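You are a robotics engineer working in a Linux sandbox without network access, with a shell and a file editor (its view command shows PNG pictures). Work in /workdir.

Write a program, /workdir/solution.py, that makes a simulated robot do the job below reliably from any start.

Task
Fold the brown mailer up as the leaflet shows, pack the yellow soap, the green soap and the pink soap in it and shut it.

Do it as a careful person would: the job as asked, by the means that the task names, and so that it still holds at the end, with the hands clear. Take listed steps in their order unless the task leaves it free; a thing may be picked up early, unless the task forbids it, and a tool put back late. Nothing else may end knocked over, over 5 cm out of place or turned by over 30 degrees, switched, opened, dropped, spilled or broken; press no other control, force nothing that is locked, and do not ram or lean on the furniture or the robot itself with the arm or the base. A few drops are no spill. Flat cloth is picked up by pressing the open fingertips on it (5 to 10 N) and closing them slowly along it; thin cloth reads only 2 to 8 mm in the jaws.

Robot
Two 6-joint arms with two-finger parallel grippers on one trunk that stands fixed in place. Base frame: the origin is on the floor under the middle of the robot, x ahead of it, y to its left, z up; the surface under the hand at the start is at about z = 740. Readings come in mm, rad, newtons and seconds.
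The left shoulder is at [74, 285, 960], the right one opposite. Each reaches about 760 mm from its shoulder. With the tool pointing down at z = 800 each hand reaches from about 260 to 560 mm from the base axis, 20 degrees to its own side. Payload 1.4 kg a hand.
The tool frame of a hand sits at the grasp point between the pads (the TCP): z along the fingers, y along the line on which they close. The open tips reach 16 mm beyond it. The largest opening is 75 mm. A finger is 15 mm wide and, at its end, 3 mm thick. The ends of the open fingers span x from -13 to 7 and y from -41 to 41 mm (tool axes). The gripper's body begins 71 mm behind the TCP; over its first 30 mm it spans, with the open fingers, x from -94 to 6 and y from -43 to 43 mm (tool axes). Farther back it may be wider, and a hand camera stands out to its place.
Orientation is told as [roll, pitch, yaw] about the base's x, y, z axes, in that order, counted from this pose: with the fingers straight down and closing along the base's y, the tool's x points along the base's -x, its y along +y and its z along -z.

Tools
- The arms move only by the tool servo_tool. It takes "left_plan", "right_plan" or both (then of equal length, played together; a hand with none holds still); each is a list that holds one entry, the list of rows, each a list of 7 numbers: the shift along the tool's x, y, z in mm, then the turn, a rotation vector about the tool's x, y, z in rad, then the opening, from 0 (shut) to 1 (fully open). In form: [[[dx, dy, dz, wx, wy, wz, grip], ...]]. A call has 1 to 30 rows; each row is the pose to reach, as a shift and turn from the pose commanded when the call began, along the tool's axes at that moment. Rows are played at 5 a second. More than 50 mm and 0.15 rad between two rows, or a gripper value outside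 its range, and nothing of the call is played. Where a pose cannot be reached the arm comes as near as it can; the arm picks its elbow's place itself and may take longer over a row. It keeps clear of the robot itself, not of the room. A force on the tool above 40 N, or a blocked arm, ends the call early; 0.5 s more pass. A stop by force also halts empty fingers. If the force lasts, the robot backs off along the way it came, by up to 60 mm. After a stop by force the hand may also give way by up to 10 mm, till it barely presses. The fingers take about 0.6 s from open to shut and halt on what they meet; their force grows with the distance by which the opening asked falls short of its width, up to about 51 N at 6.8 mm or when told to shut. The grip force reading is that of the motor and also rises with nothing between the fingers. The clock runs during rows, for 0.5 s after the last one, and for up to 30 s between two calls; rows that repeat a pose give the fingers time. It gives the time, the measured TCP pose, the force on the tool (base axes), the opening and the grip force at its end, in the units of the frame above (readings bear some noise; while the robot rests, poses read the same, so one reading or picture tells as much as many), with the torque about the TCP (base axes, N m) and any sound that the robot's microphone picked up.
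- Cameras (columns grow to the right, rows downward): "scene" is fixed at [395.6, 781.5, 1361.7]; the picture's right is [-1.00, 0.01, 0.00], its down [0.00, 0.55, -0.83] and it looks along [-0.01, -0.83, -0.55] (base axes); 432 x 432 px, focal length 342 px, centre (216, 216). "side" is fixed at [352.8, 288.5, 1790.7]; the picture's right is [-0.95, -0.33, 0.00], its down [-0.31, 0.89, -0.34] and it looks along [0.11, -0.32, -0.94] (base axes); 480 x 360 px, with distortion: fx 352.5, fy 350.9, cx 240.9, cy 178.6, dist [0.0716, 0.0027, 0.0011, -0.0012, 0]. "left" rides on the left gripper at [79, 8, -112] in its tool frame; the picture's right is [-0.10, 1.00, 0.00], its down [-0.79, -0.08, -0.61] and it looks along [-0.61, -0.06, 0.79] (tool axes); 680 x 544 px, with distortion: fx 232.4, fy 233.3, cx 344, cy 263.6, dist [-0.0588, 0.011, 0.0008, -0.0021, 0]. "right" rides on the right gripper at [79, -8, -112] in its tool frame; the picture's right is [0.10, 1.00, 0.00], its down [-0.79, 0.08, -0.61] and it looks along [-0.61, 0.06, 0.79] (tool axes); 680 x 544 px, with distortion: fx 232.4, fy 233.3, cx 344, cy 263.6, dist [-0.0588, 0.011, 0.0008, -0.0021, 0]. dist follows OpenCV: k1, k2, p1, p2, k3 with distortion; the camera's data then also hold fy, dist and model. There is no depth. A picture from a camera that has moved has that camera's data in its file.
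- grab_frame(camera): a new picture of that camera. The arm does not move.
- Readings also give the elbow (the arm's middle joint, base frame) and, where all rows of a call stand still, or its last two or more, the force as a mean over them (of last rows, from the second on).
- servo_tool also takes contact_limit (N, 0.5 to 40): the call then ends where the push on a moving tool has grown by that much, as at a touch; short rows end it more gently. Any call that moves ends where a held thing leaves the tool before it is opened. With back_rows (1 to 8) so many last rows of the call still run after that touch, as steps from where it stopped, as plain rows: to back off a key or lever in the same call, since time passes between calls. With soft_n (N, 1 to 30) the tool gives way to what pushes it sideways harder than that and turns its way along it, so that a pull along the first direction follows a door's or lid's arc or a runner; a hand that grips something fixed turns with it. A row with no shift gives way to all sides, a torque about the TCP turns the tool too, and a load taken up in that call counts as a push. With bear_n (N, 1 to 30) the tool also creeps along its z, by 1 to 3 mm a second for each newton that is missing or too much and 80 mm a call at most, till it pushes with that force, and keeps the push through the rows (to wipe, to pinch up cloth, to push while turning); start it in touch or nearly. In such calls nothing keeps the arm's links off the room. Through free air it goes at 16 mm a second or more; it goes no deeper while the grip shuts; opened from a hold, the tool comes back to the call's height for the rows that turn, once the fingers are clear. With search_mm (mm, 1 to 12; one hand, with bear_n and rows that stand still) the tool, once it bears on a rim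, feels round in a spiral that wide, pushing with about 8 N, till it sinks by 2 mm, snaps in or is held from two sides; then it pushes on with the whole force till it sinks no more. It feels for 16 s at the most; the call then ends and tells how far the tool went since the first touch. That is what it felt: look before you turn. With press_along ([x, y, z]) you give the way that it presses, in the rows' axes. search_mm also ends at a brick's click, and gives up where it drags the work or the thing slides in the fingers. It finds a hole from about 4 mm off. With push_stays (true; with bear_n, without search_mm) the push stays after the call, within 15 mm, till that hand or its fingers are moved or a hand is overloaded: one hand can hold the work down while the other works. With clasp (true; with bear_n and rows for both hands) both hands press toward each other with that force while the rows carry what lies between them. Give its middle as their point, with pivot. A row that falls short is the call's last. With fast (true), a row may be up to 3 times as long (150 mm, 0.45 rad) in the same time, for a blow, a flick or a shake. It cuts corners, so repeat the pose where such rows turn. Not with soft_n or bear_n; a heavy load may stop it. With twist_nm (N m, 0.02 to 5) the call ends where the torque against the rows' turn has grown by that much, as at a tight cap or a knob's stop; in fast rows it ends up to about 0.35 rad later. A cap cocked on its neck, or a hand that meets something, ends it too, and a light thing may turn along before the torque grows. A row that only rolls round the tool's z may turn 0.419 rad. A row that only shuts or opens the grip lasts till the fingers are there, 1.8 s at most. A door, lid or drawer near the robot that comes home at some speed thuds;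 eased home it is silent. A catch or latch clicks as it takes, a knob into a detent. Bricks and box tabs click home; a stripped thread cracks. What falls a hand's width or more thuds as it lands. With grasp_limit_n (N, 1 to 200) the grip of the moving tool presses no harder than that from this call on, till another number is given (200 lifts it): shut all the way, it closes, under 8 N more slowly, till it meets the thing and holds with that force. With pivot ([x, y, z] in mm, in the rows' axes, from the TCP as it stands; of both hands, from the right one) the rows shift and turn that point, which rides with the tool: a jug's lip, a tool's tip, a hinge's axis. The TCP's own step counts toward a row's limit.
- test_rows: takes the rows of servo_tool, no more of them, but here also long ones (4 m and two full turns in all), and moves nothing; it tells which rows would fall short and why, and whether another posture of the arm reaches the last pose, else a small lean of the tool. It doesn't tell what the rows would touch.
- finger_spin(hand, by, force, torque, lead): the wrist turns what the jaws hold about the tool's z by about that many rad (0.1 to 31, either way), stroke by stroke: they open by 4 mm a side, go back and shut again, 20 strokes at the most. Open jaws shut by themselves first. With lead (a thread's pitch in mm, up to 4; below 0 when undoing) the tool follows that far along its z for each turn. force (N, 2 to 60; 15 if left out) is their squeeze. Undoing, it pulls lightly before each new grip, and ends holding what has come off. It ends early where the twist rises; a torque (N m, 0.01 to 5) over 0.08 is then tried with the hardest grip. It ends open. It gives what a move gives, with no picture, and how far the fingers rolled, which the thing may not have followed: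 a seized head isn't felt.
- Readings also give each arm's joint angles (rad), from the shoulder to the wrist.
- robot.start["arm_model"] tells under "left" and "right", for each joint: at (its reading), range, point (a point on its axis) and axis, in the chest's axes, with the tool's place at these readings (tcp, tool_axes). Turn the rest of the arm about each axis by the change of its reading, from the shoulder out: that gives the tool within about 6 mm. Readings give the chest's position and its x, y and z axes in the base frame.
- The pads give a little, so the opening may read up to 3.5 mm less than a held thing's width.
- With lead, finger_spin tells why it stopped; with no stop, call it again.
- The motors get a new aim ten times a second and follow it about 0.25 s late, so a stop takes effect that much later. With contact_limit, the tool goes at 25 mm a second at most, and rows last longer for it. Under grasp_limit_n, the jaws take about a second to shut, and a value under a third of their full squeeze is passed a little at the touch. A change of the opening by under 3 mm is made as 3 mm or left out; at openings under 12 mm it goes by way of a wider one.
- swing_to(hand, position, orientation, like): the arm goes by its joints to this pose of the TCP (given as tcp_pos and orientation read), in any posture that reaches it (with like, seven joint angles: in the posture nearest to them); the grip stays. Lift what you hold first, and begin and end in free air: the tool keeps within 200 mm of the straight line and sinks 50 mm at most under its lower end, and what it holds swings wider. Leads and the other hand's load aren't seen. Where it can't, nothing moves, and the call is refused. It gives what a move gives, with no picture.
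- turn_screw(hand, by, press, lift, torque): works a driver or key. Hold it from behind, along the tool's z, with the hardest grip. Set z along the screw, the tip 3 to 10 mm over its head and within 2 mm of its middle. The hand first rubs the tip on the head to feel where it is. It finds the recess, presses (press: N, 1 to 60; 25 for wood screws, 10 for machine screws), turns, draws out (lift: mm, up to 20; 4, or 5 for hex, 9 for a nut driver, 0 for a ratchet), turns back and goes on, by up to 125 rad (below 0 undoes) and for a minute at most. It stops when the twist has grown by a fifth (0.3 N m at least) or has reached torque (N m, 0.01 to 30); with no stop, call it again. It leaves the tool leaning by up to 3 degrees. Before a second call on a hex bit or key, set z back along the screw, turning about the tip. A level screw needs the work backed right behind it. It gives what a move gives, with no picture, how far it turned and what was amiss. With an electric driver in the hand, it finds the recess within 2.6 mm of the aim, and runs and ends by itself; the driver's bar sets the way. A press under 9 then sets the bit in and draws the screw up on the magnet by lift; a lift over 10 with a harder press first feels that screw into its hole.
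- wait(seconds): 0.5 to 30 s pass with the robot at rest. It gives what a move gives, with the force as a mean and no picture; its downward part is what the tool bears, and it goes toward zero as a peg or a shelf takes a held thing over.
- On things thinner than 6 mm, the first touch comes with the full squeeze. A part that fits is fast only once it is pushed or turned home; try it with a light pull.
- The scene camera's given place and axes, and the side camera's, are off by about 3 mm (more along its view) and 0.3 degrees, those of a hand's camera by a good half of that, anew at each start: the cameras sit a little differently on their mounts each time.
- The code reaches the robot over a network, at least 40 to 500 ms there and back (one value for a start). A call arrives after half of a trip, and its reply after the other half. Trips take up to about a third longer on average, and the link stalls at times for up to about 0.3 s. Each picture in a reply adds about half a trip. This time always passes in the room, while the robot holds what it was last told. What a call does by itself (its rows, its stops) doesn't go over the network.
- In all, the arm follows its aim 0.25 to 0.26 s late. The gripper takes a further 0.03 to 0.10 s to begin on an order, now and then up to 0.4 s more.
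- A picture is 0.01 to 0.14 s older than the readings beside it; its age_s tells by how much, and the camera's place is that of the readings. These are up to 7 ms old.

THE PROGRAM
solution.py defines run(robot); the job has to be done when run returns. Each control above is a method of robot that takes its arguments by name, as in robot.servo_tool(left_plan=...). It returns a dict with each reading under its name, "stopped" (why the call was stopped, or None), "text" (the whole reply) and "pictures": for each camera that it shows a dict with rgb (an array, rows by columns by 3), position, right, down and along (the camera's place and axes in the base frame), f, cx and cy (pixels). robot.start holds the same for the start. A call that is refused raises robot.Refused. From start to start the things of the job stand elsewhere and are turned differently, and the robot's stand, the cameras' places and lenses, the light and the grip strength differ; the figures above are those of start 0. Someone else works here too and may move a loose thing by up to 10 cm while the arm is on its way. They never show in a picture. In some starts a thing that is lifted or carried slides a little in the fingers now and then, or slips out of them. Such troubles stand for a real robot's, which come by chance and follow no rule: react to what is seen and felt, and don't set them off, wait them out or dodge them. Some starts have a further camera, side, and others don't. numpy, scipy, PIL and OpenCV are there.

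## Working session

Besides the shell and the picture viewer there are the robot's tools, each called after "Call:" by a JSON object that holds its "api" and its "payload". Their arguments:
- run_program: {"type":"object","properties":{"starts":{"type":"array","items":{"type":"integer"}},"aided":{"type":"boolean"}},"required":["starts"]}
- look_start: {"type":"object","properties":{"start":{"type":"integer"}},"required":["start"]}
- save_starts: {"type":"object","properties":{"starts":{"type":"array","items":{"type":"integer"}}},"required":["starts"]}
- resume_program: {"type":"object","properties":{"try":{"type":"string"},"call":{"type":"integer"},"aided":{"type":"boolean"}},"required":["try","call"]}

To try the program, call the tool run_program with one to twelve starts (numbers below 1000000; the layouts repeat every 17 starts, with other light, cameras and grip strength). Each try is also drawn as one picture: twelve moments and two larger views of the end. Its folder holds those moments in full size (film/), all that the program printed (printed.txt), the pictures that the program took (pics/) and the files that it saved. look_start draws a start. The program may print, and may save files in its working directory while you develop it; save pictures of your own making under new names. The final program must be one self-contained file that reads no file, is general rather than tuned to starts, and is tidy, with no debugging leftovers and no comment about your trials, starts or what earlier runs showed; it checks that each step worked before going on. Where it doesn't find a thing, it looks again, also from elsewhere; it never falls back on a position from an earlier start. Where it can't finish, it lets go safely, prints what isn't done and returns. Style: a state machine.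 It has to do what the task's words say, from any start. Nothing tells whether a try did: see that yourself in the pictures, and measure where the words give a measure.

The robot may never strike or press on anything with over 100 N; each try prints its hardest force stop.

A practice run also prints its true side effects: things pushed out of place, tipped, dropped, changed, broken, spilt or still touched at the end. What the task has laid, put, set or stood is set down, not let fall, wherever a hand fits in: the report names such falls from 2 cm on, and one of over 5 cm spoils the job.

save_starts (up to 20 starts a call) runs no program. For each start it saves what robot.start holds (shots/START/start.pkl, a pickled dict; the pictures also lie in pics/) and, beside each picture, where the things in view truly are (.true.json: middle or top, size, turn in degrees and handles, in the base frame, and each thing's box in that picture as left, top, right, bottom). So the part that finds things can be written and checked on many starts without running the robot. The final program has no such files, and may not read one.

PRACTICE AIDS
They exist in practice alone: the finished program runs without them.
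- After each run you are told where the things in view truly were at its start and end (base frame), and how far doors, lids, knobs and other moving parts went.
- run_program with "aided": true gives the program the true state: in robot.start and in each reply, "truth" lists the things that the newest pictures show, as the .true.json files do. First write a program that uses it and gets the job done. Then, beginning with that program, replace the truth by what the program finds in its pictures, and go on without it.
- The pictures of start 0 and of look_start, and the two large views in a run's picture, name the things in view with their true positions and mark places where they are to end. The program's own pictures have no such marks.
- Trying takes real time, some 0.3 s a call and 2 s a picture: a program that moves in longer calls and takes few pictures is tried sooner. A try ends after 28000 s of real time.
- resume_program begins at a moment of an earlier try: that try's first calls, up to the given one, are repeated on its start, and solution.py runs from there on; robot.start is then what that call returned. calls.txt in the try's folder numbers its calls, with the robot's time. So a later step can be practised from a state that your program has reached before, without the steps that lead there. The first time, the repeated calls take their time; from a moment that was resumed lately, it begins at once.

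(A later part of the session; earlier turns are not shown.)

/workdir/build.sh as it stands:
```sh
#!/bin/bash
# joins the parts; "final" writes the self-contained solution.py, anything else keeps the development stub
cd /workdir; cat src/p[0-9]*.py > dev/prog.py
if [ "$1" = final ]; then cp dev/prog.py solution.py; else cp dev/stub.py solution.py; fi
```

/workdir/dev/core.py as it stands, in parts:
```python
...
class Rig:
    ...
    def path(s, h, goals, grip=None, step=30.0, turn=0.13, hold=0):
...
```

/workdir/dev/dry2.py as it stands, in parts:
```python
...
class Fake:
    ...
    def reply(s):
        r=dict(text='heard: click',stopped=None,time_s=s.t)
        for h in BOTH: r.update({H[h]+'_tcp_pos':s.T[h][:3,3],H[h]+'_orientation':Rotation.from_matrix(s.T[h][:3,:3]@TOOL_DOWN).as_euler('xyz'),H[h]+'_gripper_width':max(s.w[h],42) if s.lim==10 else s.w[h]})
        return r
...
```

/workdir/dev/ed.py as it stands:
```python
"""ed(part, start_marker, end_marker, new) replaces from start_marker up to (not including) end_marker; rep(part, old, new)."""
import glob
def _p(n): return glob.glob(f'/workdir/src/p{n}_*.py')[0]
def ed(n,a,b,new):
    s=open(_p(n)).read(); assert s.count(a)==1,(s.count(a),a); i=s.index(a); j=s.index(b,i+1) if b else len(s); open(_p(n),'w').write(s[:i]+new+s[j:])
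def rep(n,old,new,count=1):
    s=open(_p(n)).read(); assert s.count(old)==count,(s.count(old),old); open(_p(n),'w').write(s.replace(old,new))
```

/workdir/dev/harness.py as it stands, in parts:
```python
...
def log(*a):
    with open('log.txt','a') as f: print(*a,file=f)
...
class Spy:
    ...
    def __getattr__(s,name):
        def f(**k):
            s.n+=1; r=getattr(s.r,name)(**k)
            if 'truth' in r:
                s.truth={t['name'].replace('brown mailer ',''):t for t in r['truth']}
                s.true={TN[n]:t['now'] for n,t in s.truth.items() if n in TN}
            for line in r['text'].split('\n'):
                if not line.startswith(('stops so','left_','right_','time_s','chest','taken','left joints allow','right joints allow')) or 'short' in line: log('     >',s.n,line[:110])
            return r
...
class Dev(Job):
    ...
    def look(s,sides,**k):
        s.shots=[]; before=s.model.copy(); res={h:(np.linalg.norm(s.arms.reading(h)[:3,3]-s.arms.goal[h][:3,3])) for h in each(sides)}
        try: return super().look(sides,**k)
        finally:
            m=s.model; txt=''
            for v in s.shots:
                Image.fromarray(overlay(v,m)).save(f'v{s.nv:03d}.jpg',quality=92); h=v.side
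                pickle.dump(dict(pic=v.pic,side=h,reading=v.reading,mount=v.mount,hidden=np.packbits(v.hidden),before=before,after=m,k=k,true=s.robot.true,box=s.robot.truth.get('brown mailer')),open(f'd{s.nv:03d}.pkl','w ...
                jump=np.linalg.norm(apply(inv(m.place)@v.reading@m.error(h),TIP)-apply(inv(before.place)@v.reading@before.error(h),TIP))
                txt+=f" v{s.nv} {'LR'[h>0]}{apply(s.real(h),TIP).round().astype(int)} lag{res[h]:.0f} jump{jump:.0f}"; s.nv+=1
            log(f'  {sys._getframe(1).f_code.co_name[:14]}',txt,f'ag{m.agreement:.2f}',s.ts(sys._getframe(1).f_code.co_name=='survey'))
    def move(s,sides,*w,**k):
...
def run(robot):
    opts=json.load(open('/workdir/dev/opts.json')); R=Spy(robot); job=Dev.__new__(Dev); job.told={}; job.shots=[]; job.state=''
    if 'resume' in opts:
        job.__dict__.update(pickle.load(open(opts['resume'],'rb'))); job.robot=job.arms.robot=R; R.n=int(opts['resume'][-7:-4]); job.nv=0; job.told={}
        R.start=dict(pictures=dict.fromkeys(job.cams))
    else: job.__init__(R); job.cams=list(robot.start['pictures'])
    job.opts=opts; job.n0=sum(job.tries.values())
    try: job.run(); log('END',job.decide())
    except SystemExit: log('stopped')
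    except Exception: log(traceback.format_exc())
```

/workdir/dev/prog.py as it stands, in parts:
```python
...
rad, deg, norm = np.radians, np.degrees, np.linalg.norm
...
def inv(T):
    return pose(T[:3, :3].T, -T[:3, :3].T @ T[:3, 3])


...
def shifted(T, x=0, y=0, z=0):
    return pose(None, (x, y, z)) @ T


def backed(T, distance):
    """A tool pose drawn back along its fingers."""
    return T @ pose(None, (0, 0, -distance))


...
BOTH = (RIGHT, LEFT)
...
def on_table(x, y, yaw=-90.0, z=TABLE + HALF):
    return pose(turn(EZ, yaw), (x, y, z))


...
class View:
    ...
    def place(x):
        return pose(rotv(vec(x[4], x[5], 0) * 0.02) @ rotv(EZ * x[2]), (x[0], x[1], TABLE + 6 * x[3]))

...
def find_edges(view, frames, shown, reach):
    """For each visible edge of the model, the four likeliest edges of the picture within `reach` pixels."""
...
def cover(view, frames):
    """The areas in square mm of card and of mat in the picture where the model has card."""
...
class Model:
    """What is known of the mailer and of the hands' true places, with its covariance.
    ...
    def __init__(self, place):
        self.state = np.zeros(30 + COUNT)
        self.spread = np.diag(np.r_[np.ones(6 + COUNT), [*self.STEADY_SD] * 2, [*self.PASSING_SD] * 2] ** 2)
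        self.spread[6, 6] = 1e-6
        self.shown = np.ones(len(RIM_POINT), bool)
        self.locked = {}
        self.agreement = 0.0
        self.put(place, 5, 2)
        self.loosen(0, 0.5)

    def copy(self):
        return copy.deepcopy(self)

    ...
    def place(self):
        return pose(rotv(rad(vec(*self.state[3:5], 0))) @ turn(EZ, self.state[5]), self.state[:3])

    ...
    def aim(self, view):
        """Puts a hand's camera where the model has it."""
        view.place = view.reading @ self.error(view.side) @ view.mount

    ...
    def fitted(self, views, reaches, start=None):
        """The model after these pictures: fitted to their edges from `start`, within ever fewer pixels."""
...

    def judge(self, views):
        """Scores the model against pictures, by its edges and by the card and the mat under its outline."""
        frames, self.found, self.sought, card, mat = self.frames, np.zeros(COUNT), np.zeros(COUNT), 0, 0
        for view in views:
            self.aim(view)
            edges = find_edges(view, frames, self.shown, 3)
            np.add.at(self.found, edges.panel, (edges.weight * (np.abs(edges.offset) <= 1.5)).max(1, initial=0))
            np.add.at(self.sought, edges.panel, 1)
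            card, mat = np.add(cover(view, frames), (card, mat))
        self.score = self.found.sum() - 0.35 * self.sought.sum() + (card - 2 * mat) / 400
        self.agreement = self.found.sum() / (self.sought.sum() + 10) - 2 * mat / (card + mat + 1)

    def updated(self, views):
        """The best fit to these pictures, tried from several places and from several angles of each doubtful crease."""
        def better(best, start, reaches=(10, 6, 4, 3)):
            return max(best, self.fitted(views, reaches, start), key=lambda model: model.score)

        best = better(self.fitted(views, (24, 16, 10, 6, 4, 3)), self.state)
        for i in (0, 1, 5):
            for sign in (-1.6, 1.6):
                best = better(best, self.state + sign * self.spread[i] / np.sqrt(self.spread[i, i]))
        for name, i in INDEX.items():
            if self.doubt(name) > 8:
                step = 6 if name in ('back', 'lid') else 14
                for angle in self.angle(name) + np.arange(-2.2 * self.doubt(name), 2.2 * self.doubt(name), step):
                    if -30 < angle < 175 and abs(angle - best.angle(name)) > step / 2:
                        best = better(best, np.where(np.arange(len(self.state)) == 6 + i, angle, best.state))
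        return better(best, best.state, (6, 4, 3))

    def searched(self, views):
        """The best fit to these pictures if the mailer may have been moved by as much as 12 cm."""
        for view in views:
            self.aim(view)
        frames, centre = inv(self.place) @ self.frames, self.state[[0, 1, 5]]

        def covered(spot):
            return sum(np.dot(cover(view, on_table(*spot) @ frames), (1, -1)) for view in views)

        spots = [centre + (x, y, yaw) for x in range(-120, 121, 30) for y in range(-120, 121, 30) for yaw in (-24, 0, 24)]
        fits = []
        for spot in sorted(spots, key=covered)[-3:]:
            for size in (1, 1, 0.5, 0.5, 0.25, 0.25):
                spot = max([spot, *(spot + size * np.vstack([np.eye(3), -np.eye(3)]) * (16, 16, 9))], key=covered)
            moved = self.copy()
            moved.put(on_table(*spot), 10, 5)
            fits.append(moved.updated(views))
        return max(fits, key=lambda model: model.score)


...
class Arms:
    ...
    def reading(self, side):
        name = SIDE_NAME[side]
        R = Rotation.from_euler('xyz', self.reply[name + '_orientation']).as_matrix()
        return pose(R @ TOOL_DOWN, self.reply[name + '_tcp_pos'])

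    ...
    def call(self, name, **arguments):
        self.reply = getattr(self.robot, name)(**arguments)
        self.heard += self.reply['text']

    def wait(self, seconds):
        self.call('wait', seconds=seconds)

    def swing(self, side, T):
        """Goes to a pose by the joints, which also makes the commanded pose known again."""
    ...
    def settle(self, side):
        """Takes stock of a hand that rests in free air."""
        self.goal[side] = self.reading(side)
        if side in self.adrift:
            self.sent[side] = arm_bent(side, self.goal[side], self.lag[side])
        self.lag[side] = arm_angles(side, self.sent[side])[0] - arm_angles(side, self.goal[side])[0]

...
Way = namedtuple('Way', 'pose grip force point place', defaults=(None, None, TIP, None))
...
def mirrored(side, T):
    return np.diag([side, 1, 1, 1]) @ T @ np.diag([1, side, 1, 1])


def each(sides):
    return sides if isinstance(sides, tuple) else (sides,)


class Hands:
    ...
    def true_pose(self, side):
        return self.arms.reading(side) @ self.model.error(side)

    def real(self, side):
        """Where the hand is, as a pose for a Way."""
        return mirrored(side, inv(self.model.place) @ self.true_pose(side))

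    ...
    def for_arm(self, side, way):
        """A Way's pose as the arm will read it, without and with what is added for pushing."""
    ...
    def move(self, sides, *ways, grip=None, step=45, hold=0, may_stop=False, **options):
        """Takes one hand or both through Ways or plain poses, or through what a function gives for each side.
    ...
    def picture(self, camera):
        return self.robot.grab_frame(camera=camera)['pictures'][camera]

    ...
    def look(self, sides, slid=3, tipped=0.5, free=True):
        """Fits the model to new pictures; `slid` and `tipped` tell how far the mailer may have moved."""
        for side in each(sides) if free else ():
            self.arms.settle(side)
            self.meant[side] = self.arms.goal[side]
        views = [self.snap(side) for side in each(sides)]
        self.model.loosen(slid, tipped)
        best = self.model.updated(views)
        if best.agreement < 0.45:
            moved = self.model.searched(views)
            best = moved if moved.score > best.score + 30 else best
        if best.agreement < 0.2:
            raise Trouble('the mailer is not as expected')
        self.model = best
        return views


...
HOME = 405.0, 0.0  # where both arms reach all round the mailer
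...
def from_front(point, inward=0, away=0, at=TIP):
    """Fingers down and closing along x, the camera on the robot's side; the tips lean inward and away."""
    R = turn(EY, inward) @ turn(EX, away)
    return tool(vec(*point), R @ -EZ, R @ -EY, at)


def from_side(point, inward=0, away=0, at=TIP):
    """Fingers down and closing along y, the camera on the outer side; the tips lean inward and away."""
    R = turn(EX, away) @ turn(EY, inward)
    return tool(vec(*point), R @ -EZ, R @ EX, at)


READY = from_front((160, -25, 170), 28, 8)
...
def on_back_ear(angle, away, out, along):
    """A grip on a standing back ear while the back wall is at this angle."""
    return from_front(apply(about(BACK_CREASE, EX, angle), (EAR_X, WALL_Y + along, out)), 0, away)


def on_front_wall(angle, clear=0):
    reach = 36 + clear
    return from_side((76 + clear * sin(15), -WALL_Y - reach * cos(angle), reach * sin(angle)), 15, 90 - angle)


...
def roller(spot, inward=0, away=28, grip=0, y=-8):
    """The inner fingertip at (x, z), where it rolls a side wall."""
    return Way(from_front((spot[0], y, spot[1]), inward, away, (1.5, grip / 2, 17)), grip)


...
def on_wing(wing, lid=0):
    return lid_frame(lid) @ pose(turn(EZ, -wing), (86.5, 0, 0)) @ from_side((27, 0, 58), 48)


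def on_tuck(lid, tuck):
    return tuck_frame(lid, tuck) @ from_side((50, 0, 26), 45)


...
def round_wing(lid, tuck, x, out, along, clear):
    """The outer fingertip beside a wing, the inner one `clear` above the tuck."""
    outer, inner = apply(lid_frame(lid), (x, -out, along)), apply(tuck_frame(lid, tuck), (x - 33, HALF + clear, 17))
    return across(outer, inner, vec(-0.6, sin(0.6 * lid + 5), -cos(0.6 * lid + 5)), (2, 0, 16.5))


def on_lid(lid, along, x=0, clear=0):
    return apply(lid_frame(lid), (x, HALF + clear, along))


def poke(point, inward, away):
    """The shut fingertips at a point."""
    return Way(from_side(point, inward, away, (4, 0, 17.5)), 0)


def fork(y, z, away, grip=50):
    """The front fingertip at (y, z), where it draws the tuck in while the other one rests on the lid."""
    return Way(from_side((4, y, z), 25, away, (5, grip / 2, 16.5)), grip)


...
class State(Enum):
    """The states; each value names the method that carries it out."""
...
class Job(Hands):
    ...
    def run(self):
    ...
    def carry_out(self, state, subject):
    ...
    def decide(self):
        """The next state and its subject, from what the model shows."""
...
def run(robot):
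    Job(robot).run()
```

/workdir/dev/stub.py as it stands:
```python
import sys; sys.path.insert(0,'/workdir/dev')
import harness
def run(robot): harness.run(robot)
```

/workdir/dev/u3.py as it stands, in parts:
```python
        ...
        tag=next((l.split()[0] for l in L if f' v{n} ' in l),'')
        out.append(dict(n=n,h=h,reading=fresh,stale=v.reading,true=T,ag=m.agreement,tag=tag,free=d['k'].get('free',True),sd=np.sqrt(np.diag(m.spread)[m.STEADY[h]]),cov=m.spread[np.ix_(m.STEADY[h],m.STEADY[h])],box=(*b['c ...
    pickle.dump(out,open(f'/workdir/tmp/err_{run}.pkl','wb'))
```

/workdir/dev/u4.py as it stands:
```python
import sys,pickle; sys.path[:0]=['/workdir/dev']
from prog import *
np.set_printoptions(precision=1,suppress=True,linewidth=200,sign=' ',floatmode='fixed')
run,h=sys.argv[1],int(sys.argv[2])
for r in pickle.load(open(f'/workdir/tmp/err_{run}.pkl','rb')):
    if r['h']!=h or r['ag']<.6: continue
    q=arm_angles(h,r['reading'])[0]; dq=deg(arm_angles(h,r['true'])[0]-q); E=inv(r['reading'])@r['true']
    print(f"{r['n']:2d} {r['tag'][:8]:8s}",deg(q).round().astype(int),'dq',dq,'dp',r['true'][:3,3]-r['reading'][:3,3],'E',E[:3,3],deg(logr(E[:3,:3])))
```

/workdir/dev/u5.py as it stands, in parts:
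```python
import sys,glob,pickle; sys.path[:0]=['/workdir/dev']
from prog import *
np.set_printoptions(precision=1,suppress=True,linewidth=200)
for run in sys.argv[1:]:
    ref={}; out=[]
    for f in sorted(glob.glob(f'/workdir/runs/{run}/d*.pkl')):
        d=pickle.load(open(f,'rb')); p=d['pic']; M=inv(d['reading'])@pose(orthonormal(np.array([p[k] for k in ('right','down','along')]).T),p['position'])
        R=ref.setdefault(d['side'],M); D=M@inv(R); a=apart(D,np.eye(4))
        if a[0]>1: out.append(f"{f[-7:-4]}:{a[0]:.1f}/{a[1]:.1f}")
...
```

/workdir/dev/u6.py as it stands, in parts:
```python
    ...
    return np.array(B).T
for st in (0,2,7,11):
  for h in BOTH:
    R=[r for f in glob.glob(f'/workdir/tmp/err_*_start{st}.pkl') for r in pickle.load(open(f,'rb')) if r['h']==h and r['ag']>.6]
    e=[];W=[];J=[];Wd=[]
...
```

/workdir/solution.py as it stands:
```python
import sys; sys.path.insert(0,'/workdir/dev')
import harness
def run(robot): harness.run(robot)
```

View /workdir/tmp/m.png

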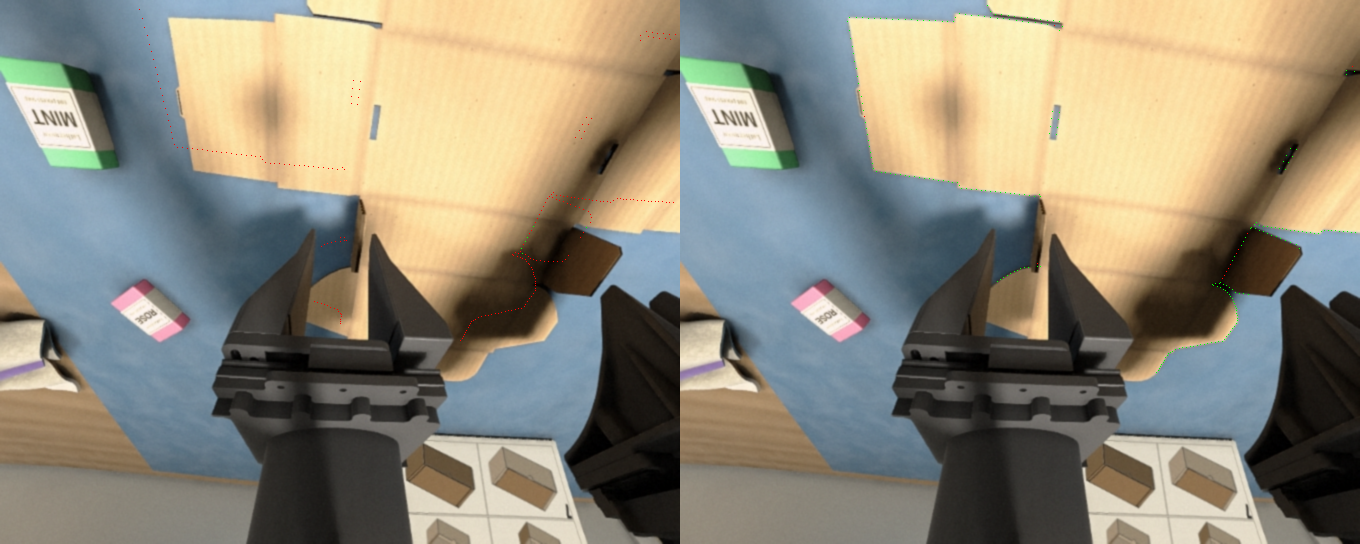

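```bash
cd /workdir; python3 - <<'E'
import sys; sys.path.insert(0,'dev')
from ed import *
# readings from the picture's own reply, rest before pictures, wider second search for a hand
rep(4,'''        return self.robot.grab_frame(camera=camera)['pictures'][camera]''','''        self.arms.call('grab_frame', camera=camera)
        return self.arms.reply['pictures'][camera]''')
rep(4,'''        for side in each(sides) if free else ():
            self.arms.settle(side)''','''        self.arms.wait(0.5)
        for side in each(sides) if free else ():
            self.arms.settle(side)''')
rep(4,'''        if best.agreement < 0.45:
            moved = self.model.searched(views)
            best = moved if moved.score > best.score + 30 else best
''','''        doubted = [view.side for view in views if best.agreement[view.side] < 0.45]
        if doubted:
            others = [self.model.moved(views)] + [best.strayed(views, side) for side in doubted]
            best = max(best, *others, key=lambda model: model.score + 30 * (model is best))
''')
rep(4,"if best.agreement < 0.2:","if min(best.agreement.values()) < 0.2:")
rep(3,"self.agreement = 0.0","self.agreement, self.score = {}, 0.0")
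ed(3,"    def judge(self, views):","    def updated(self",'''    def judge(self, views):
        """Scores the model against pictures, by its edges and by the card and the mat under its outline."""
        frames, self.agreement, self.score = self.frames, {}, 0.0
        for view in views:
            self.aim(view)
            edges = find_edges(view, frames, self.shown, 3)
            found, sought = (edges.weight * (np.abs(edges.offset) <= 1.5)).max(1, initial=0).sum(), len(edges.panel)
            card, mat = cover(view, frames)
            self.score += found - 0.35 * sought + (card - 2 * mat) / 400
            self.agreement[view.side] = found / (sought + 10) - 2 * mat / (card + mat + 1)

''')
rep(3,"    def searched(self, views):",'''    def strayed(self, views, side):
        """The best fit to these pictures if one hand may be unusually far from its reading."""
        wide, index = self.copy(), self.PASSING[side]
        wide.spread[index, index] += (3 * self.PASSING_SD) ** 2
        starts = [wide.state + sign * wide.spread[i] / np.sqrt(wide.spread[i, i]) for i in index[:5] for sign in (-2, 2)]
        return max((wide.fitted(views, (24, 16, 10, 6, 4, 3), start) for start in starts), key=lambda model: model.score)

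    def moved(self, views):''')
s=open('dev/harness.py').read()
s=s.replace("f'ag{m.agreement:.2f}'","'ag'+'/'.join(f'{a*100:.0f}' for a in m.agreement.values())")
s=s.replace("res={h:(np.linalg.norm(s.arms.reading(h)[:3,3]-s.arms.goal[h][:3,3])) for h in each(sides)}","goal=dict(s.arms.goal)").replace("lag{res[h]:.0f}","lag{np.linalg.norm(v.reading[:3,3]-goal[h][:3,3]):.0f}")
s=s.replace("    try: job.run(); log('END',job.decide())","    try:\n        if 'exp' in opts: __import__(opts['exp']).go(job)\n        else: job.run(); log('END',job.decide())")
s=s.replace("if name","if name").replace("log('     >',s.n,line[:110])","log('     >',s.n,line[:190])")
open('dev/harness.py','w').write(s)
s=open('dev/u3.py').read().replace("ag=m.agreement","ag=m.agreement[h]"); open('dev/u3.py','w').write(s)
E
cat > dev/exp2.py <<'E'
from prog import *
from harness import log
def go(s):
    s.carry_out(State.FIND,[])
    Model.PASSING_SD=Model.PASSING_SD*2
    P=[from_front((55,76,30),10),from_front((150,76,25),10),backed(on_back_ear(0,-5,14,22),52),backed(on_back_ear(0,10,14,22),52),shifted(on_back_ear(50,45,14,22),z=20),
       shifted(on_back_ear(90,40,28,16),z=20),from_side((50,-80,25),0,4),from_side((50,-80,35),0,-30),from_side((48,-124,25),20,20),on_front_wall(90,42),
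       roller((250,45),40,10).pose,roller((160,60),25,28).pose,roller((78,76)).pose,backed(on_wing(0),52),backed(on_tuck(0,0),60),round_wing(0,60,124,26,64,12).pose,
       poke(on_lid(42,84,15),18,10).pose,poke((0,73,78),48,-12).pose,fork(-40,110,25).pose,READY]
    H=on_table(*HOME)
    for h in BOTH:
        s.move(-h,Way(shifted(READY,120,-40,30),place=H))
        for i,T in enumerate(P):
            log('pose',i)
            try:
                s.move(h,Way(shifted(inv(H)@s.model.place@s.real(h) if h==1 else mirrored(h,inv(H)@s.true_pose(h)),z=0),place=H),Way(T,place=H),grip=40)
                s.look(h,slid=0.1)
            except Trouble as t:
                log('  !!',t)
                if h in s.arms.adrift: s.arms.swing(h,s.for_arm(h,Way(READY,place=H))[0])
        s.move(h,Way(READY,place=H))
E
./build.sh; echo '{"halt":1,"exp":"exp2"}' > dev/opts.json
```

```text
(no output)
```

Call:
{"api": "run_program", "payload": {"starts": [7,11,5], "aided": true}}

```text
start 7: the program ran to its end; ended at 3 s after 4 calls; force stops 0; side effects: none; picture: runs/083_start7/film.png
truly, at the start (base frame, mm): brown mailer middle [463.0, 63.0, 741.0], turned -137.0 degrees; yellow soap middle [442.0, 397.0, 748.0], turned -126.0 degrees; brown mailer inside top [466.0, 60.0, 743.0], turned -137.0 degrees; green soap middle [432.0, -247.0, 748.0], turned -78.0 degrees; pink soap middle [572.0, -284.0, 748.0], turned -69.0 degrees; brown mailer right inner wall middle [318.0, -73.0, 741.0], turned to -0.0 degrees (shut 90.0, open 0.0); brown mailer right back ear middle [433.0, -77.0, 741.0], turned to 0.0 degrees (shut 90.0, open 0.0); brown mailer right wall top middle [343.0, -50.0, 741.0], turned to -0.0 degrees (shut 90.0, open 0.0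); brown mailer right outer wall middle [368.0, -26.0, 741.0], turned to -0.0 degrees (shut 90.0, open 0.0); brown mailer right lid wing middle [495.0, -132.0, 741.0], turned to 0.0 degrees (shut 90.0, open 0.0); brown mailer front wall middle [407.0, 123.0, 741.0], turned to 0.0 degrees (shut 90.0, open 0.0); brown mailer right front ear middle [322.0, 42.0, 741.0], turned to -0.0 degrees (shut 90.0, open 0.0); brown mailer left front ear middle [493.0, 203.0, 741.0], turned to -0.0 degrees (shut 90.0, open 0.0); brown mailer back wall middle [520.0, 2.0, 741.0], turned to -0.0 degrees (shut 90.0, open 0.0); brown mailer lid middle [576.0, -57.0, 741.0], turned to -0.0 degrees (shut 90.0, open 0.0); brown mailer tuck flap middle [629.0, -114.0, 741.0], turned to -0.0 degrees (shut 90.0, open 0.0)
truly, at the end (base frame, mm): brown mailer middle [463.0, 63.0, 741.0], turned -137.0 degrees; yellow soap middle [442.0, 397.0, 748.0], turned -126.0 degrees; brown mailer inside top [466.0, 60.0, 743.0], turned -137.0 degrees; green soap middle [432.0, -247.0, 748.0], turned -78.0 degrees; pink soap middle [572.0, -284.0, 748.0], turned -69.0 degrees; brown mailer front wall middle [407.0, 123.0, 741.0], turned to 0.0 degrees (shut 90.0, open 0.0); brown mailer right back ear middle [433.0, -77.0, 741.0], turned to 0.0 degrees (shut 90.0, open 0.0); brown mailer right inner wall middle [318.0, -73.0, 741.0], turned to -0.0 degrees (shut 90.0, open 0.0); brown mailer left front ear middle [493.0, 203.0, 741.0], turned to -0.0 degrees (shut 90.0, open 0.0); brown mailer right lid wing middle [495.0, -132.0, 741.0], turned to 0.0 degrees (shut 90.0, open 0.0); brown mailer right wall top middle [343.0, -50.0, 741.0], turned to -0.0 degrees (shut 90.0, open 0.0); brown mailer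 right front ear middle [322.0, 42.0, 741.0], turned to -0.0 degrees (shut 90.0, open 0.0); brown mailer right outer wall middle [368.0, -26.0, 741.0], turned to -0.0 degrees (shut 90.0, open 0.0); brown mailer left outer wall middle [558.0, 152.0, 741.0], turned to -0.0 degrees (shut 90.0, open 0.0); brown mailer left wall top middle [583.0, 176.0, 741.0], turned to -0.0 degrees (shut 90.0, open 0.0); brown mailer back wall middle [520.0, 2.0, 741.0], turned to -0.0 degrees (shut 90.0, open 0.0)
truly, parts that move: brown mailer right inner wall turns from 90 (shut) to 0 (open) degrees: -0 at the start, -0 to -0 on the way, -0 at the end; brown mailer right back ear turns from 90 (shut) to 0 (open) degrees: 0 at the start, 0 to 0 on the way, 0 at the end; brown mailer right wall top turns from 90 (shut) to 0 (open) degrees: -0 at the start, -0 to -0 on the way, -0 at the end; brown mailer right outer wall turns from 90 (shut) to 0 (open) degrees: -0 at the start, -0 to -0 on the way, -0 at the end; brown mailer right lid wing turns from 90 (shut) to 0 (open) degrees: 0 at the start, 0 to 0 on the way, 0 at the end; brown mailer front wall turns from 90 (shut) to 0 (open) degrees: 0 at the start, 0 to 0 on the way, 0 at the end; brown mailer right front ear turns from 90 (shut) to 0 (open) degrees: -0 at the start, -0 to -0 on the way, -0 at the end; brown mailer left front ear turns from 90 (shut) to 0 (open) degrees: -0 at the start, -0 to -0 on the way, -0 at the end

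start 11: the program ran to its end; ended at 3 s after 4 calls; force stops 0; side effects: none; picture: runs/083_start11/film.png
truly, at the start (base frame, mm): brown mailer middle [416.0, 53.0, 741.0], turned -83.0 degrees; yellow soap middle [408.0, 406.0, 748.0], turned -82.0 degrees; brown mailer inside top [420.0, 53.0, 743.0], turned -83.0 degrees; green soap middle [389.0, -246.0, 748.0], turned -68.0 degrees; pink soap middle [575.0, -272.0, 748.0], turned -53.0 degrees; brown mailer right front ear middle [348.0, -73.0, 741.0], turned to -0.0 degrees (shut 90.0, open 0.0); brown mailer right wall top middle [435.0, -111.0, 741.0], turned to -0.0 degrees (shut 90.0, open 0.0); brown mailer right outer wall middle [431.0, -76.0, 741.0], turned to -0.0 degrees (shut 90.0, open 0.0); brown mailer right inner wall middle [439.0, -145.0, 741.0], turned to -0.0 degrees (shut 90.0, open 0.0); brown mailer left front ear middle [321.0, 160.0, 741.0], turned to -0.0 degrees (shut 90.0, open 0.0); brown mailer front wall middle [334.0, 43.0, 741.0], turned to 0.0 degrees (shut 90.0, open 0.0); brown mailer left outer wall middle [401.0, 182.0, 741.0], turned to -0.0 degrees (shut 90.0, open 0.0); brown mailer left wall top middle [397.0, 217.0, 741.0], turned to -0.0 degrees (shut 90.0, open 0.0); brown mailer left inner wall middle [393.0, 250.0, 741.0], turned to -0.0 degrees (shut 90.0, open 0.0); brown mailer right back ear middle [510.0, -55.0, 741.0], turned to 0.0 degrees (shut 90.0, open 0.0); brown mailer left back ear middle [483.0, 179.0, 741.0], turned to 0.0 degrees (shut 90.0, open 0.0)
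truly, at the end (base frame, mm): brown mailer middle [416.0, 53.0, 741.0], turned -83.0 degrees; yellow soap middle [408.0, 406.0, 748.0], turned -82.0 degrees; brown mailer inside top [420.0, 53.0, 743.0], turned -83.0 degrees; green soap middle [389.0, -246.0, 748.0], turned -68.0 degrees; pink soap middle [575.0, -272.0, 748.0], turned -53.0 degrees; brown mailer left outer wall middle [401.0, 182.0, 741.0], turned to -0.0 degrees (shut 90.0, open 0.0); brown mailer left wall top middle [397.0, 217.0, 741.0], turned to -0.0 degrees (shut 90.0, open 0.0); brown mailer left front ear middle [321.0, 160.0, 741.0], turned to -0.0 degrees (shut 90.0, open 0.0); brown mailer right inner wall middle [439.0, -145.0, 741.0], turned to -0.0 degrees (shut 90.0, open 0.0); brown mailer left inner wall middle [393.0, 250.0, 741.0], turned to -0.0 degrees (shut 90.0, open 0.0); brown mailer right wall top middle [435.0, -111.0, 741.0], turned to -0.0 degrees (shut 90.0, open 0.0); brown mailer right front ear middle [348.0, -73.0, 741.0], turned to -0.0 degrees (shut 90.0, open 0.0); brown mailer left back ear middle [483.0, 179.0, 741.0], turned to 0.0 degrees (shut 90.0, open 0.0); brown mailer right outer wall middle [431.0, -76.0, 741.0], turned to -0.0 degrees (shut 90.0, open 0.0); brown mailer front wall middle [334.0, 43.0, 741.0], turned to 0.0 degrees (shut 90.0, open 0.0); brown mailer back wall middle [498.0, 62.0, 741.0], turned to -0.0 degrees (shut 90.0, open 0.0)
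truly, parts that move: brown mailer right front ear turns from 90 (shut) to 0 (open) degrees: -0 at the start, -0 to -0 on the way, -0 at the end; brown mailer right wall top turns from 90 (shut) to 0 (open) degrees: -0 at the start, -0 to -0 on the way, -0 at the end; brown mailer right outer wall turns from 90 (shut) to 0 (open) degrees: -0 at the start, -0 to -0 on the way, -0 at the end; brown mailer right inner wall turns from 90 (shut) to 0 (open) degrees: -0 at the start, -0 to -0 on the way, -0 at the end; brown mailer left front ear turns from 90 (shut) to 0 (open) degrees: -0 at the start, -0 to -0 on the way, -0 at the end; brown mailer front wall turns from 90 (shut) to 0 (open) degrees: 0 at the start, 0 to 0 on the way, 0 at the end; brown mailer left outer wall turns from 90 (shut) to 0 (open) degrees: -0 at the start, -0 to -0 on the way, -0 at the end; brown mailer left wall top turns from 90 (shut) to 0 (open) degrees: -0 at the start, -0 to -0 on the way, -0 at the end

start 5: the program ran to its end; ended at 4 s after 4 calls; force stops 0; side effects: none; picture: runs/083_start5/film.png
truly, at the start (base frame, mm): brown mailer middle [263.0, -22.0, 741.0], turned -121.0 degrees; yellow soap middle [278.0, 307.0, 748.0], turned -88.0 degrees; brown mailer inside top [267.0, -24.0, 743.0], turned -121.0 degrees; green soap middle [280.0, -385.0, 748.0], turned -86.0 degrees; pink soap middle [427.0, -366.0, 748.0], turned -97.0 degrees; brown mailer right lid wing middle [348.0, -200.0, 741.0], turned to 0.0 degrees (shut 90.0, open 0.0); brown mailer front wall middle [192.0, 21.0, 741.0], turned to 0.0 degrees (shut 90.0, open 0.0); brown mailer left outer wall middle [330.0, 90.0, 741.0], turned to -0.0 degrees (shut 90.0, open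 0.0); brown mailer left front ear middle [254.0, 121.0, 741.0], turned to -0.0 degrees (shut 90.0, open 0.0); brown mailer back wall middle [335.0, -64.0, 741.0], turned to -0.0 degrees (shut 90.0, open 0.0); brown mailer right back ear middle [273.0, -164.0, 741.0], turned to 0.0 degrees (shut 90.0, open 0.0); brown mailer left back ear middle [394.0, 38.0, 741.0], turned to 0.0 degrees (shut 90.0, open 0.0); brown mailer left wall top middle [348.0, 120.0, 741.0], turned to -0.0 degrees (shut 90.0, open 0.0); brown mailer tuck flap middle [471.0, -146.0, 741.0], turned to -0.0 degrees (shut 90.0, open 0.0); brown mailer lid middle [405.0, -106.0, 741.0], turned to -0.0 degrees (shut 90.0, open 0.0); brown mailer left inner wall middle [365.0, 149.0, 741.0], turned to -0.0 degrees (shut 90.0, open 0.0)
truly, at the end (base frame, mm): brown mailer middle [263.0, -22.0, 741.0], turned -121.0 degrees; yellow soap middle [278.0, 307.0, 748.0], turned -88.0 degrees; brown mailer inside top [267.0, -24.0, 743.0], turned -121.0 degrees; green soap middle [280.0, -385.0, 748.0], turned -86.0 degrees; pink soap middle [427.0, -366.0, 748.0], turned -97.0 degrees; brown mailer left inner wall middle [365.0, 149.0, 741.0], turned to -0.0 degrees (shut 90.0, open 0.0); brown mailer right lid wing middle [348.0, -200.0, 741.0], turned to 0.0 degrees (shut 90.0, open 0.0); brown mailer left wall top middle [348.0, 120.0, 741.0], turned to -0.0 degrees (shut 90.0, open 0.0); brown mailer lid middle [405.0, -106.0, 741.0], turned to -0.0 degrees (shut 90.0, open 0.0); brown mailer left outer wall middle [330.0, 90.0, 741.0], turned to -0.0 degrees (shut 90.0, open 0.0); brown mailer tuck flap middle [471.0, -146.0, 741.0], turned to -0.0 degrees (shut 90.0, open 0.0); brown mailer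 right back ear middle [273.0, -164.0, 741.0], turned to 0.0 degrees (shut 90.0, open 0.0); brown mailer back wall middle [335.0, -64.0, 741.0], turned to -0.0 degrees (shut 90.0, open 0.0); brown mailer left front ear middle [254.0, 121.0, 741.0], turned to -0.0 degrees (shut 90.0, open 0.0); brown mailer left back ear middle [394.0, 38.0, 741.0], turned to 0.0 degrees (shut 90.0, open 0.0); brown mailer left lid wing middle [461.0, -11.0, 741.0], turned to 0.0 degrees (shut 90.0, open 0.0)
truly, parts that move: brown mailer right lid wing turns from 90 (shut) to 0 (open) degrees: 0 at the start, 0 to 0 on the way, 0 at the end; brown mailer front wall turns from 90 (shut) to 0 (open) degrees: 0 at the start, 0 to 0 on the way, 0 at the end; brown mailer left outer wall turns from 90 (shut) to 0 (open) degrees: -0 at the start, -0 to -0 on the way, -0 at the end; brown mailer left front ear turns from 90 (shut) to 0 (open) degrees: -0 at the start, -0 to -0 on the way, -0 at the end; brown mailer back wall turns from 90 (shut) to 0 (open) degrees: -0 at the start, -0 to -0 on the way, -0 at the end; brown mailer right back ear turns from 90 (shut) to 0 (open) degrees: 0 at the start, 0 to 0 on the way, 0 at the end; brown mailer left back ear turns from 90 (shut) to 0 (open) degrees: 0 at the start, 0 to 0 on the way, 0 at the end; brown mailer left wall top turns from 90 (shut) to 0 (open) degrees: -0 at the start, -0 to -0 on the way, -0 at the end
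```

```bash
cd /workdir; ls runs | tail -3; cat runs/083_start7/log.txt | grep -v ^pose | cut -c1-120 | tail -50
```

```text
083_start11
083_start5
083_start7
== FIND [] call 0 t=0
Traceback (most recent call last):
  File "/workdir/dev/harness.py", line 85, in run
    if 'exp' in opts: __import__(opts['exp']).go(job)
                      ~~~~~~~~~~~~~~~~~~~~~~~~~~^^^^^
  File "/workdir/dev/exp2.py", line 4, in go
    s.carry_out(State.FIND,[])
    ~~~~~~~~~~~^^^^^^^^^^^^^^^
  File "/workdir/dev/harness.py", line 72, in carry_out
    super().carry_out(state,subject)
    ~~~~~~~~~~~~~~~~~^^^^^^^^^^^^^^^
  File "/workdir/dev/prog.py", line 1181, in carry_out
    getattr(self, state.value)(*subject)
    ~~~~~~~~~~~~~~~~~~~~~~~~~~^^^^^^^^^^
  File "/workdir/dev/prog.py", line 1252, in find
    mount, seen = find_mount(View(picture, side), self.arms.width(side))
                                                  ~~~~~~~~~~~~~~~^^^^^^
  File "/workdir/dev/prog.py", line 843, in width
    return self.reply[SIDE_NAME[side] + '_gripper_width']
           ~~~~~~~~~~^^^^^^^^^^^^^^^^^^^^^^^^^^^^^^^^^^^^
KeyError: 'right_gripper_width'
```

```bash
cd /workdir; python3 - <<'E'
import sys; sys.path.insert(0,'dev')
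from ed import *
rep(4,'''        self.arms.call('grab_frame', camera=camera)
        return self.arms.reply['pictures'][camera]''','''        return self.robot.grab_frame(camera=camera)['pictures'][camera]''')
E
./build.sh
```

```text
(no output)
```

Call:
{"api": "run_program", "payload": {"starts": [7], "aided": true}}

```text
start 7: the program ran to its end; ended at 178 s after 138 calls; force stops 0; side effects: none; picture: runs/084_start7/film.png
truly, at the start (base frame, mm): brown mailer middle [463.0, 63.0, 741.0], turned -137.0 degrees; yellow soap middle [442.0, 397.0, 748.0], turned -126.0 degrees; brown mailer inside top [466.0, 60.0, 743.0], turned -137.0 degrees; green soap middle [432.0, -247.0, 748.0], turned -78.0 degrees; pink soap middle [572.0, -284.0, 748.0], turned -69.0 degrees; brown mailer right inner wall middle [318.0, -73.0, 741.0], turned to -0.0 degrees (shut 90.0, open 0.0); brown mailer right back ear middle [433.0, -77.0, 741.0], turned to 0.0 degrees (shut 90.0, open 0.0); brown mailer right wall top middle [343.0, -50.0, 741.0], turned to -0.0 degrees (shut 90.0, open 0.0); brown mailer right outer wall middle [368.0, -26.0, 741.0], turned to -0.0 degrees (shut 90.0, open 0.0); brown mailer right lid wing middle [495.0, -132.0, 741.0], turned to 0.0 degrees (shut 90.0, open 0.0); brown mailer front wall middle [407.0, 123.0, 741.0], turned to 0.0 degrees (shut 90.0, open 0.0); brown mailer right front ear middle [322.0, 42.0, 741.0], turned to -0.0 degrees (shut 90.0, open 0.0); brown mailer left front ear middle [493.0, 203.0, 741.0], turned to -0.0 degrees (shut 90.0, open 0.0); brown mailer back wall middle [520.0, 2.0, 741.0], turned to -0.0 degrees (shut 90.0, open 0.0); brown mailer lid middle [576.0, -57.0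, 741.0], turned to -0.0 degrees (shut 90.0, open 0.0); brown mailer tuck flap middle [629.0, -114.0, 741.0], turned to -0.0 degrees (shut 90.0, open 0.0)
truly, at the end (base frame, mm): brown mailer middle [463.0, 63.0, 741.0], turned -137.0 degrees; yellow soap middle [442.0, 397.0, 748.0], turned -126.0 degrees; brown mailer inside top [466.0, 60.0, 743.0], turned -137.0 degrees; green soap middle [406.0, -166.0, 748.0], turned -77.0 degrees; pink soap middle [572.0, -284.0, 748.0], turned -69.0 degrees; brown mailer front wall middle [407.0, 123.0, 741.0], turned to 0.0 degrees (shut 90.0, open 0.0); brown mailer left front ear middle [493.0, 203.0, 741.0], turned to -0.0 degrees (shut 90.0, open 0.0); brown mailer right front ear middle [322.0, 42.0, 741.0], turned to -0.0 degrees (shut 90.0, open 0.0); brown mailer left outer wall middle [558.0, 152.0, 741.0], turned to -0.0 degrees (shut 90.0, open 0.0); brown mailer right outer wall middle [368.0, -26.0, 741.0], turned to -0.0 degrees (shut 90.0, open 0.0); brown mailer left wall top middle [583.0, 176.0, 741.0], turned to -0.0 degrees (shut 90.0, open 0.0); brown mailer right wall top middle [343.0, -50.0, 741.0], turned to -0.0 degrees (shut 90.0, open 0.0); brown mailer back wall middle [520.0, 2.0, 741.0], turned to -0.0 degrees (shut 90.0, open 0.0); brown mailer left inner wall middle [608.0, 199.0, 741.0], turned to -0.0 degrees (shut 90.0, open 0.0); brown mailer left back ear middle [605.0, 84.0, 741.0], turned to 0.0 degrees (shut 90.0, open 0.0); brown mailer right inner wall middle [318.0, -73.0, 741.0], turned to -0.0 degrees (shut 90.0, open 0.0)
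truly, parts that move: brown mailer right inner wall turns from 90 (shut) to 0 (open) degrees: -0 at the start, -0 to -0 on the way, -0 at the end; brown mailer right back ear turns from 90 (shut) to 0 (open) degrees: 0 at the start, 0 to 0 on the way, 0 at the end; brown mailer right wall top turns from 90 (shut) to 0 (open) degrees: -0 at the start, -0 to -0 on the way, -0 at the end; brown mailer right outer wall turns from 90 (shut) to 0 (open) degrees: -0 at the start, -0 to -0 on the way, -0 at the end; brown mailer right lid wing turns from 90 (shut) to 0 (open) degrees: 0 at the start, 0 to 0 on the way, 0 at the end; brown mailer front wall turns from 90 (shut) to 0 (open) degrees: 0 at the start, 0 to 0 on the way, 0 at the end; brown mailer right front ear turns from 90 (shut) to 0 (open) degrees: -0 at the start, -0 to -0 on the way, -0 at the end; brown mailer left front ear turns from 90 (shut) to 0 (open) degrees: -0 at the start, -0 to -0 on the way, -0 at the end
```

```bash
cd /workdir; cat runs/084_start7/log.txt | grep -v ^pose | sed 's/box(463,63,-137)//' | cut -c1-140 | tail -50; python3 dev/u5.py 084_start7 | head -1
```

```text
== FIND [] call 0 t=0
  find  v0 R[217 106 201] lag1 jump12 v1 L[   9 -127  203] lag2 jump10 ag84/82 
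  survey  v2 R[145  84 167] lag2 jump2 v3 L[  71 -157  167] lag2 jump5 ag87/80 
  go  v4 R[68 98 27] lag1 jump4 ag89 
  go  v5 R[134 166  21] lag3 jump2 ag89 
  go  v6 R[ 92 125  65] lag2 jump1 ag90 
  go  v7 R[105 117  61] lag3 jump2 ag89 
  go  v8 R[112 111  42] lag1 jump5 ag89 
  go  v9 R[134  91  36] lag1 jump1 ag89 
  go  v10 R[187 -12  27] lag2 jump6 ag83 
  go  v11 R[176 -11  37] lag1 jump2 ag83 
  go  v12 R[213 -41  20] lag1 jump5 ag85 
  go  v13 R[184  36  79] lag2 jump2 ag85 
  go  v14 R[258 189  45] lag2 jump2 ag80 
  go  v15 R[201 121  56] lag1 jump3 ag88 
  go  v16 R[147  61  72] lag3 jump2 ag89 
  go  v17 R[157 152 160] lag1 jump5 ag81 
  go  v18 R[111 110 229] lag1 jump2 ag82 
  go  v19 R[133 111 152] lag1 jump2 ag88 
  go  v20 R[100  16 126] lag1 jump3 ag85 
  go  v21 R[31 60 81] lag1 jump3 ag81 
  go  v22 R[100  -5 114] lag1 jump4 ag84 
  go  v23 R[215 115 172] lag2 jump2 ag85 
  go  v24 L[ 1 23 29] lag1 jump8 ag89 
  go  v25 L[ 76 -54  21] lag4 jump3 ag87 
  go  v26 L[31 -6 61] lag6 jump5 ag90 
  go  v27 L[ 27 -18  66] lag4 jump4 ag87 
  go  v28 L[ 15 -28  58] lag2 jump14 ag69 
  go  v29 L[ -7 -47  34] lag2 jump2 ag78 
  go  v30 L[-109  -82   18] lag1 jump5 ag84 
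  go  v31 L[-113  -86   23] lag1 jump10 ag79 
  go  v32 L[-153 -116   37] lag1 jump12 ag78 
  go  v33 L[-65 -96  73] lag2 jump4 ag83 
  go  v34 L[  74 -186   38] lag2 jump6 ag73 
  go  v35 L[  11 -110   70] lag2 jump11 ag78 
  go  v36 L[-45 -54  76] lag1 jump7 ag83 
  go  v37 L[ 62 -69 147] lag1 jump7 ag78 
  go  v38 L[  7 -25 232] lag2 jump1 ag82 
  go  v39 L[  9 -46 155] lag2 jump5 ag85 
  go  v40 L[-86   1 135] lag2 jump8 ag83 
  go  v41 L[-39  54  70] lag2 jump8 ag81 
  go  v42 L[-107   -4  132] lag2 jump12 ag81 
  go  v43 L[  -7 -127  160] lag1 jump3 ag81 
084_start7 012:1.3/0.2 013:1.1/0.1 017:1.2/0.1 018:1.2/0.1 020:1.2/0.2 022:1.4/0.1 024:1.1/0.1 030:1.5/0.1 031:1.8/0.1 032:1.2/0.1 033:1.2/0.1 037:1.4/0.1 038:1.4/0.2 040:1.2/0.1 041:1.3/0.2 042:1.0/0.1
```

```bash
cd /workdir; python3 dev/u3.py 084_start7; python3 dev/u4.py 084_start7 -1 | cut -c1-170; sed -i 's/for st in (0,2,7,11):/for st in sys.argv[1:]:/; s#err_\*_start{st}.pkl#err_{st}.pkl#' dev/u6.py; python3 dev/u6.py 084_start7
```

```text
 1 find     [   9   12  100   54   65   13] dq [ 1.1 -4.8  4.6 -5.2  3.7  6.3] dp [-0.2 -0.9  3.8] E [-0.2 -2.5 -3.0] [-2.0 -5.2 -3.2]
 3 survey   [-2 26 90 62 60 -4] dq [ 0.4 -4.7  5.7 -6.0  3.5  5.7] dp [-1.7  2.3 -0.3] E [ 1.7  2.1 -1.0] [-3.5 -4.2 -3.0]
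24 go       [ 24  70  40  68  77  21] dq [  1.4  -7.3  13.4 -10.7   3.4   6.4] dp [-0.9 -7.2  0.5] E [ 0.6 -7.2  1.1] [-1.3 -5.3 -4.1]
25 go       [ 13  62  57  63  78   9] dq [ 1.0 -5.8 10.2 -9.4  3.3  6.3] dp [ 0.4 -3.4 -0.9] E [-0.7 -3.1  1.5] [-2.3 -5.3 -4.4]
26 go       [ 22  65  41  74  84  18] dq [  1.6  -7.4  13.3 -10.6   3.5   6.6] dp [-1.0 -7.9  0.1] E [ 0.5 -7.9  0.6] [-1.6 -5.5 -4.6]
27 go       [ 24  52  65  58  91  20] dq [ 1.4 -4.7  7.5 -7.4  3.4  6.6] dp [ 1.5 -7.2  3.4] E [-2.3 -7.2 -3.1] [-1.1 -5.6 -5.4]
28 go       [ 32  30 118  -2 109  21] dq [ 2.1 -3.6  4.5 -5.1  4.4  7.0] dp [-3.9 -7.3 15.5] E [ -7.4  -6.8 -14.4] [-1.0 -5.4 -7.0]
29 go       [ 34  31 121  -2 108  22] dq [ 2.3 -3.5  4.4 -5.4  4.6  7.2] dp [-2.5 -8.4 14.9] E [ -7.4  -7.9 -13.6] [-0.9 -5.8 -6.8]
30 go       [ 50  42  99  42  96 -46] dq [ 2.5 -3.0  3.9 -6.1  3.7  7.7] dp [ -3.4 -11.0   5.4] E [-10.6  -1.9  -6.7] [-6.4 -1.6 -6.0]
31 go       [ 39  62  62  82  70 -63] dq [ 2.2 -4.6  7.7 -9.6  3.2  7.6] dp [-2.2 -7.8 -5.6] E [-7.6  2.1  6.0] [-6.8  0.6 -3.6]
32 go       [ 54  16 138   2  89 -43] dq [ 3.4 -3.0  2.8 -4.8  5.0  8.1] dp [-5.5 -9.2 11.1] E [-12.9  -1.6  -8.2] [-5.9 -1.7 -5.2]
33 go       [ 34  28 104  46  76 -61] dq [ 2.3 -4.0  4.9 -6.7  3.7  7.5] dp [-2.3 -6.3  4.8] E [-7.4 -2.0 -3.1] [-6.3  0.1 -4.0]
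34 go       [-13  37 112  30  43 -13] dq [ 0.1 -3.8  5.4 -6.1  3.4  5.0] dp [-5.3  2.8 -1.3] E [ 5.2  2.5 -2.0] [-3.9 -2.4 -1.8]
35 go       [ 11  16 136  -5  70  21] dq [ 1.5 -4.5  5.0 -5.6  4.1  6.6] dp [-1.8 -2.7 11.2] E [-2.5 -7.6 -8.4] [-1.0 -5.4 -3.8]
36 go       [  36   26  110   25  103   30] dq [ 2.4 -3.6  4.0 -4.8  4.3  7.5] dp [ -0.7 -10.7  10.8] E [ -4.1 -10.6 -10.1] [-0.1 -5.9 -6.4]
37 go       [  8  29  90  53  49 -84] dq [ 0.9 -4.9  6.5 -7.2  3.3  6.5] dp [-4.6  2.7  2.6] E [-0.2 -4.6 -3.8] [-4.3  2.5 -2.2]
38 go       [ 15  31  70  69  44 -73] dq [ 1.1 -5.0  6.7 -7.3  3.4  6.5] dp [-3.5  0.5  2.4] E [-1.5 -3.6 -1.7] [-4.2  1.8 -1.7]
39 go       [   4   27  115    6   36   44] dq [ 0.7 -4.1  5.7 -6.8  3.4  6.1] dp [-4.4 -2.0  4.8] E [ 5.2 -4.0 -1.8] [-0.0 -4.1 -1.5]
40 go       [ 43  31  87  45  86 -49] dq [ 2.1 -3.1  3.2 -4.8  3.8  7.0] dp [-3.5 -9.1 11.1] E [-11.7  -1.2  -8.9] [-5.5 -1.0 -4.9]
41 go       [ 23  59  57  57  41 -65] dq [ 1.2 -5.4  9.3 -9.5  3.6  6.8] dp [-3.4 -1.8  1.0] E [-1.7 -3.3  1.4] [-4.3  1.6 -1.8]
42 go       [ 45  18 113  16  85 -51] dq [ 2.6 -3.6  4.0 -5.6  4.6  7.2] dp [-7.6 -6.2 13.3] E [-12.3  -1.7 -10.8] [-5.9 -1.2 -4.9]
43 go       [   8   15  109   44   58    9] dq [ 1.2 -4.9  4.8 -5.4  3.8  6.3] dp [-1.6 -1.8  2.9] E [ 1.2 -3.2 -1.6] [-2.5 -4.7 -2.6]
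084_start7 1 22 tool         rms [ 1.9  1.7  1.5  0.6  0.3  0.5] max 4.3 x [ 2.0 -2.4 -0.7 -0.3  1.1 -0.2]
084_start7 1 22 joint        rms [ 1.4  1.5  0.7  0.3  0.3  0.1] max 3.9 x [-0.5  0.5 -0.9  1.7 -0.3 -0.8]
084_start7 1 22 joint+shift  rms [ 1.5  1.4  0.6  0.2  0.3  0.1] max 3.2 x [-0.4  0.7 -0.9  1.6 -0.3 -0.8 -0.1 -0.2 -1.2]
084_start7 1 22 joint+tool   rms [ 1.4  1.3  0.7  0.2  0.2  0.2] max 3.0 x [-0.5  0.5 -0.6  1.2 -0.2 -0.5 -0.0 -0.2 -0.7 -0.2  0.4 -0.2]
084_start7 -1 22 tool         rms [ 5.4  3.5  5.3  2.2  2.8  1.7] max 11.2 x [-4.2 -4.4 -5.2 -3.4 -2.6 -4.0]
084_start7 -1 22 joint        rms [ 5.8  3.0  4.1  0.6  0.5  0.2] max 11.3 x [ 1.4 -3.6  4.7 -5.9  3.2  6.5]
084_start7 -1 22 joint+shift  rms [ 5.2  3.5  3.2  0.8  0.7  0.3] max 11.2 x [ 1.7 -2.4  4.1 -6.4  3.2  6.8  0.7  1.5 -7.3]
084_start7 -1 22 joint+tool   rms [ 4.7  3.2  3.0  0.8  0.6  0.4] max 9.9 x [ 1.7 -1.9  3.5 -5.7  2.8  4.7  0.5  0.0 -8.1 -0.8 -0.8 -1.8]
```

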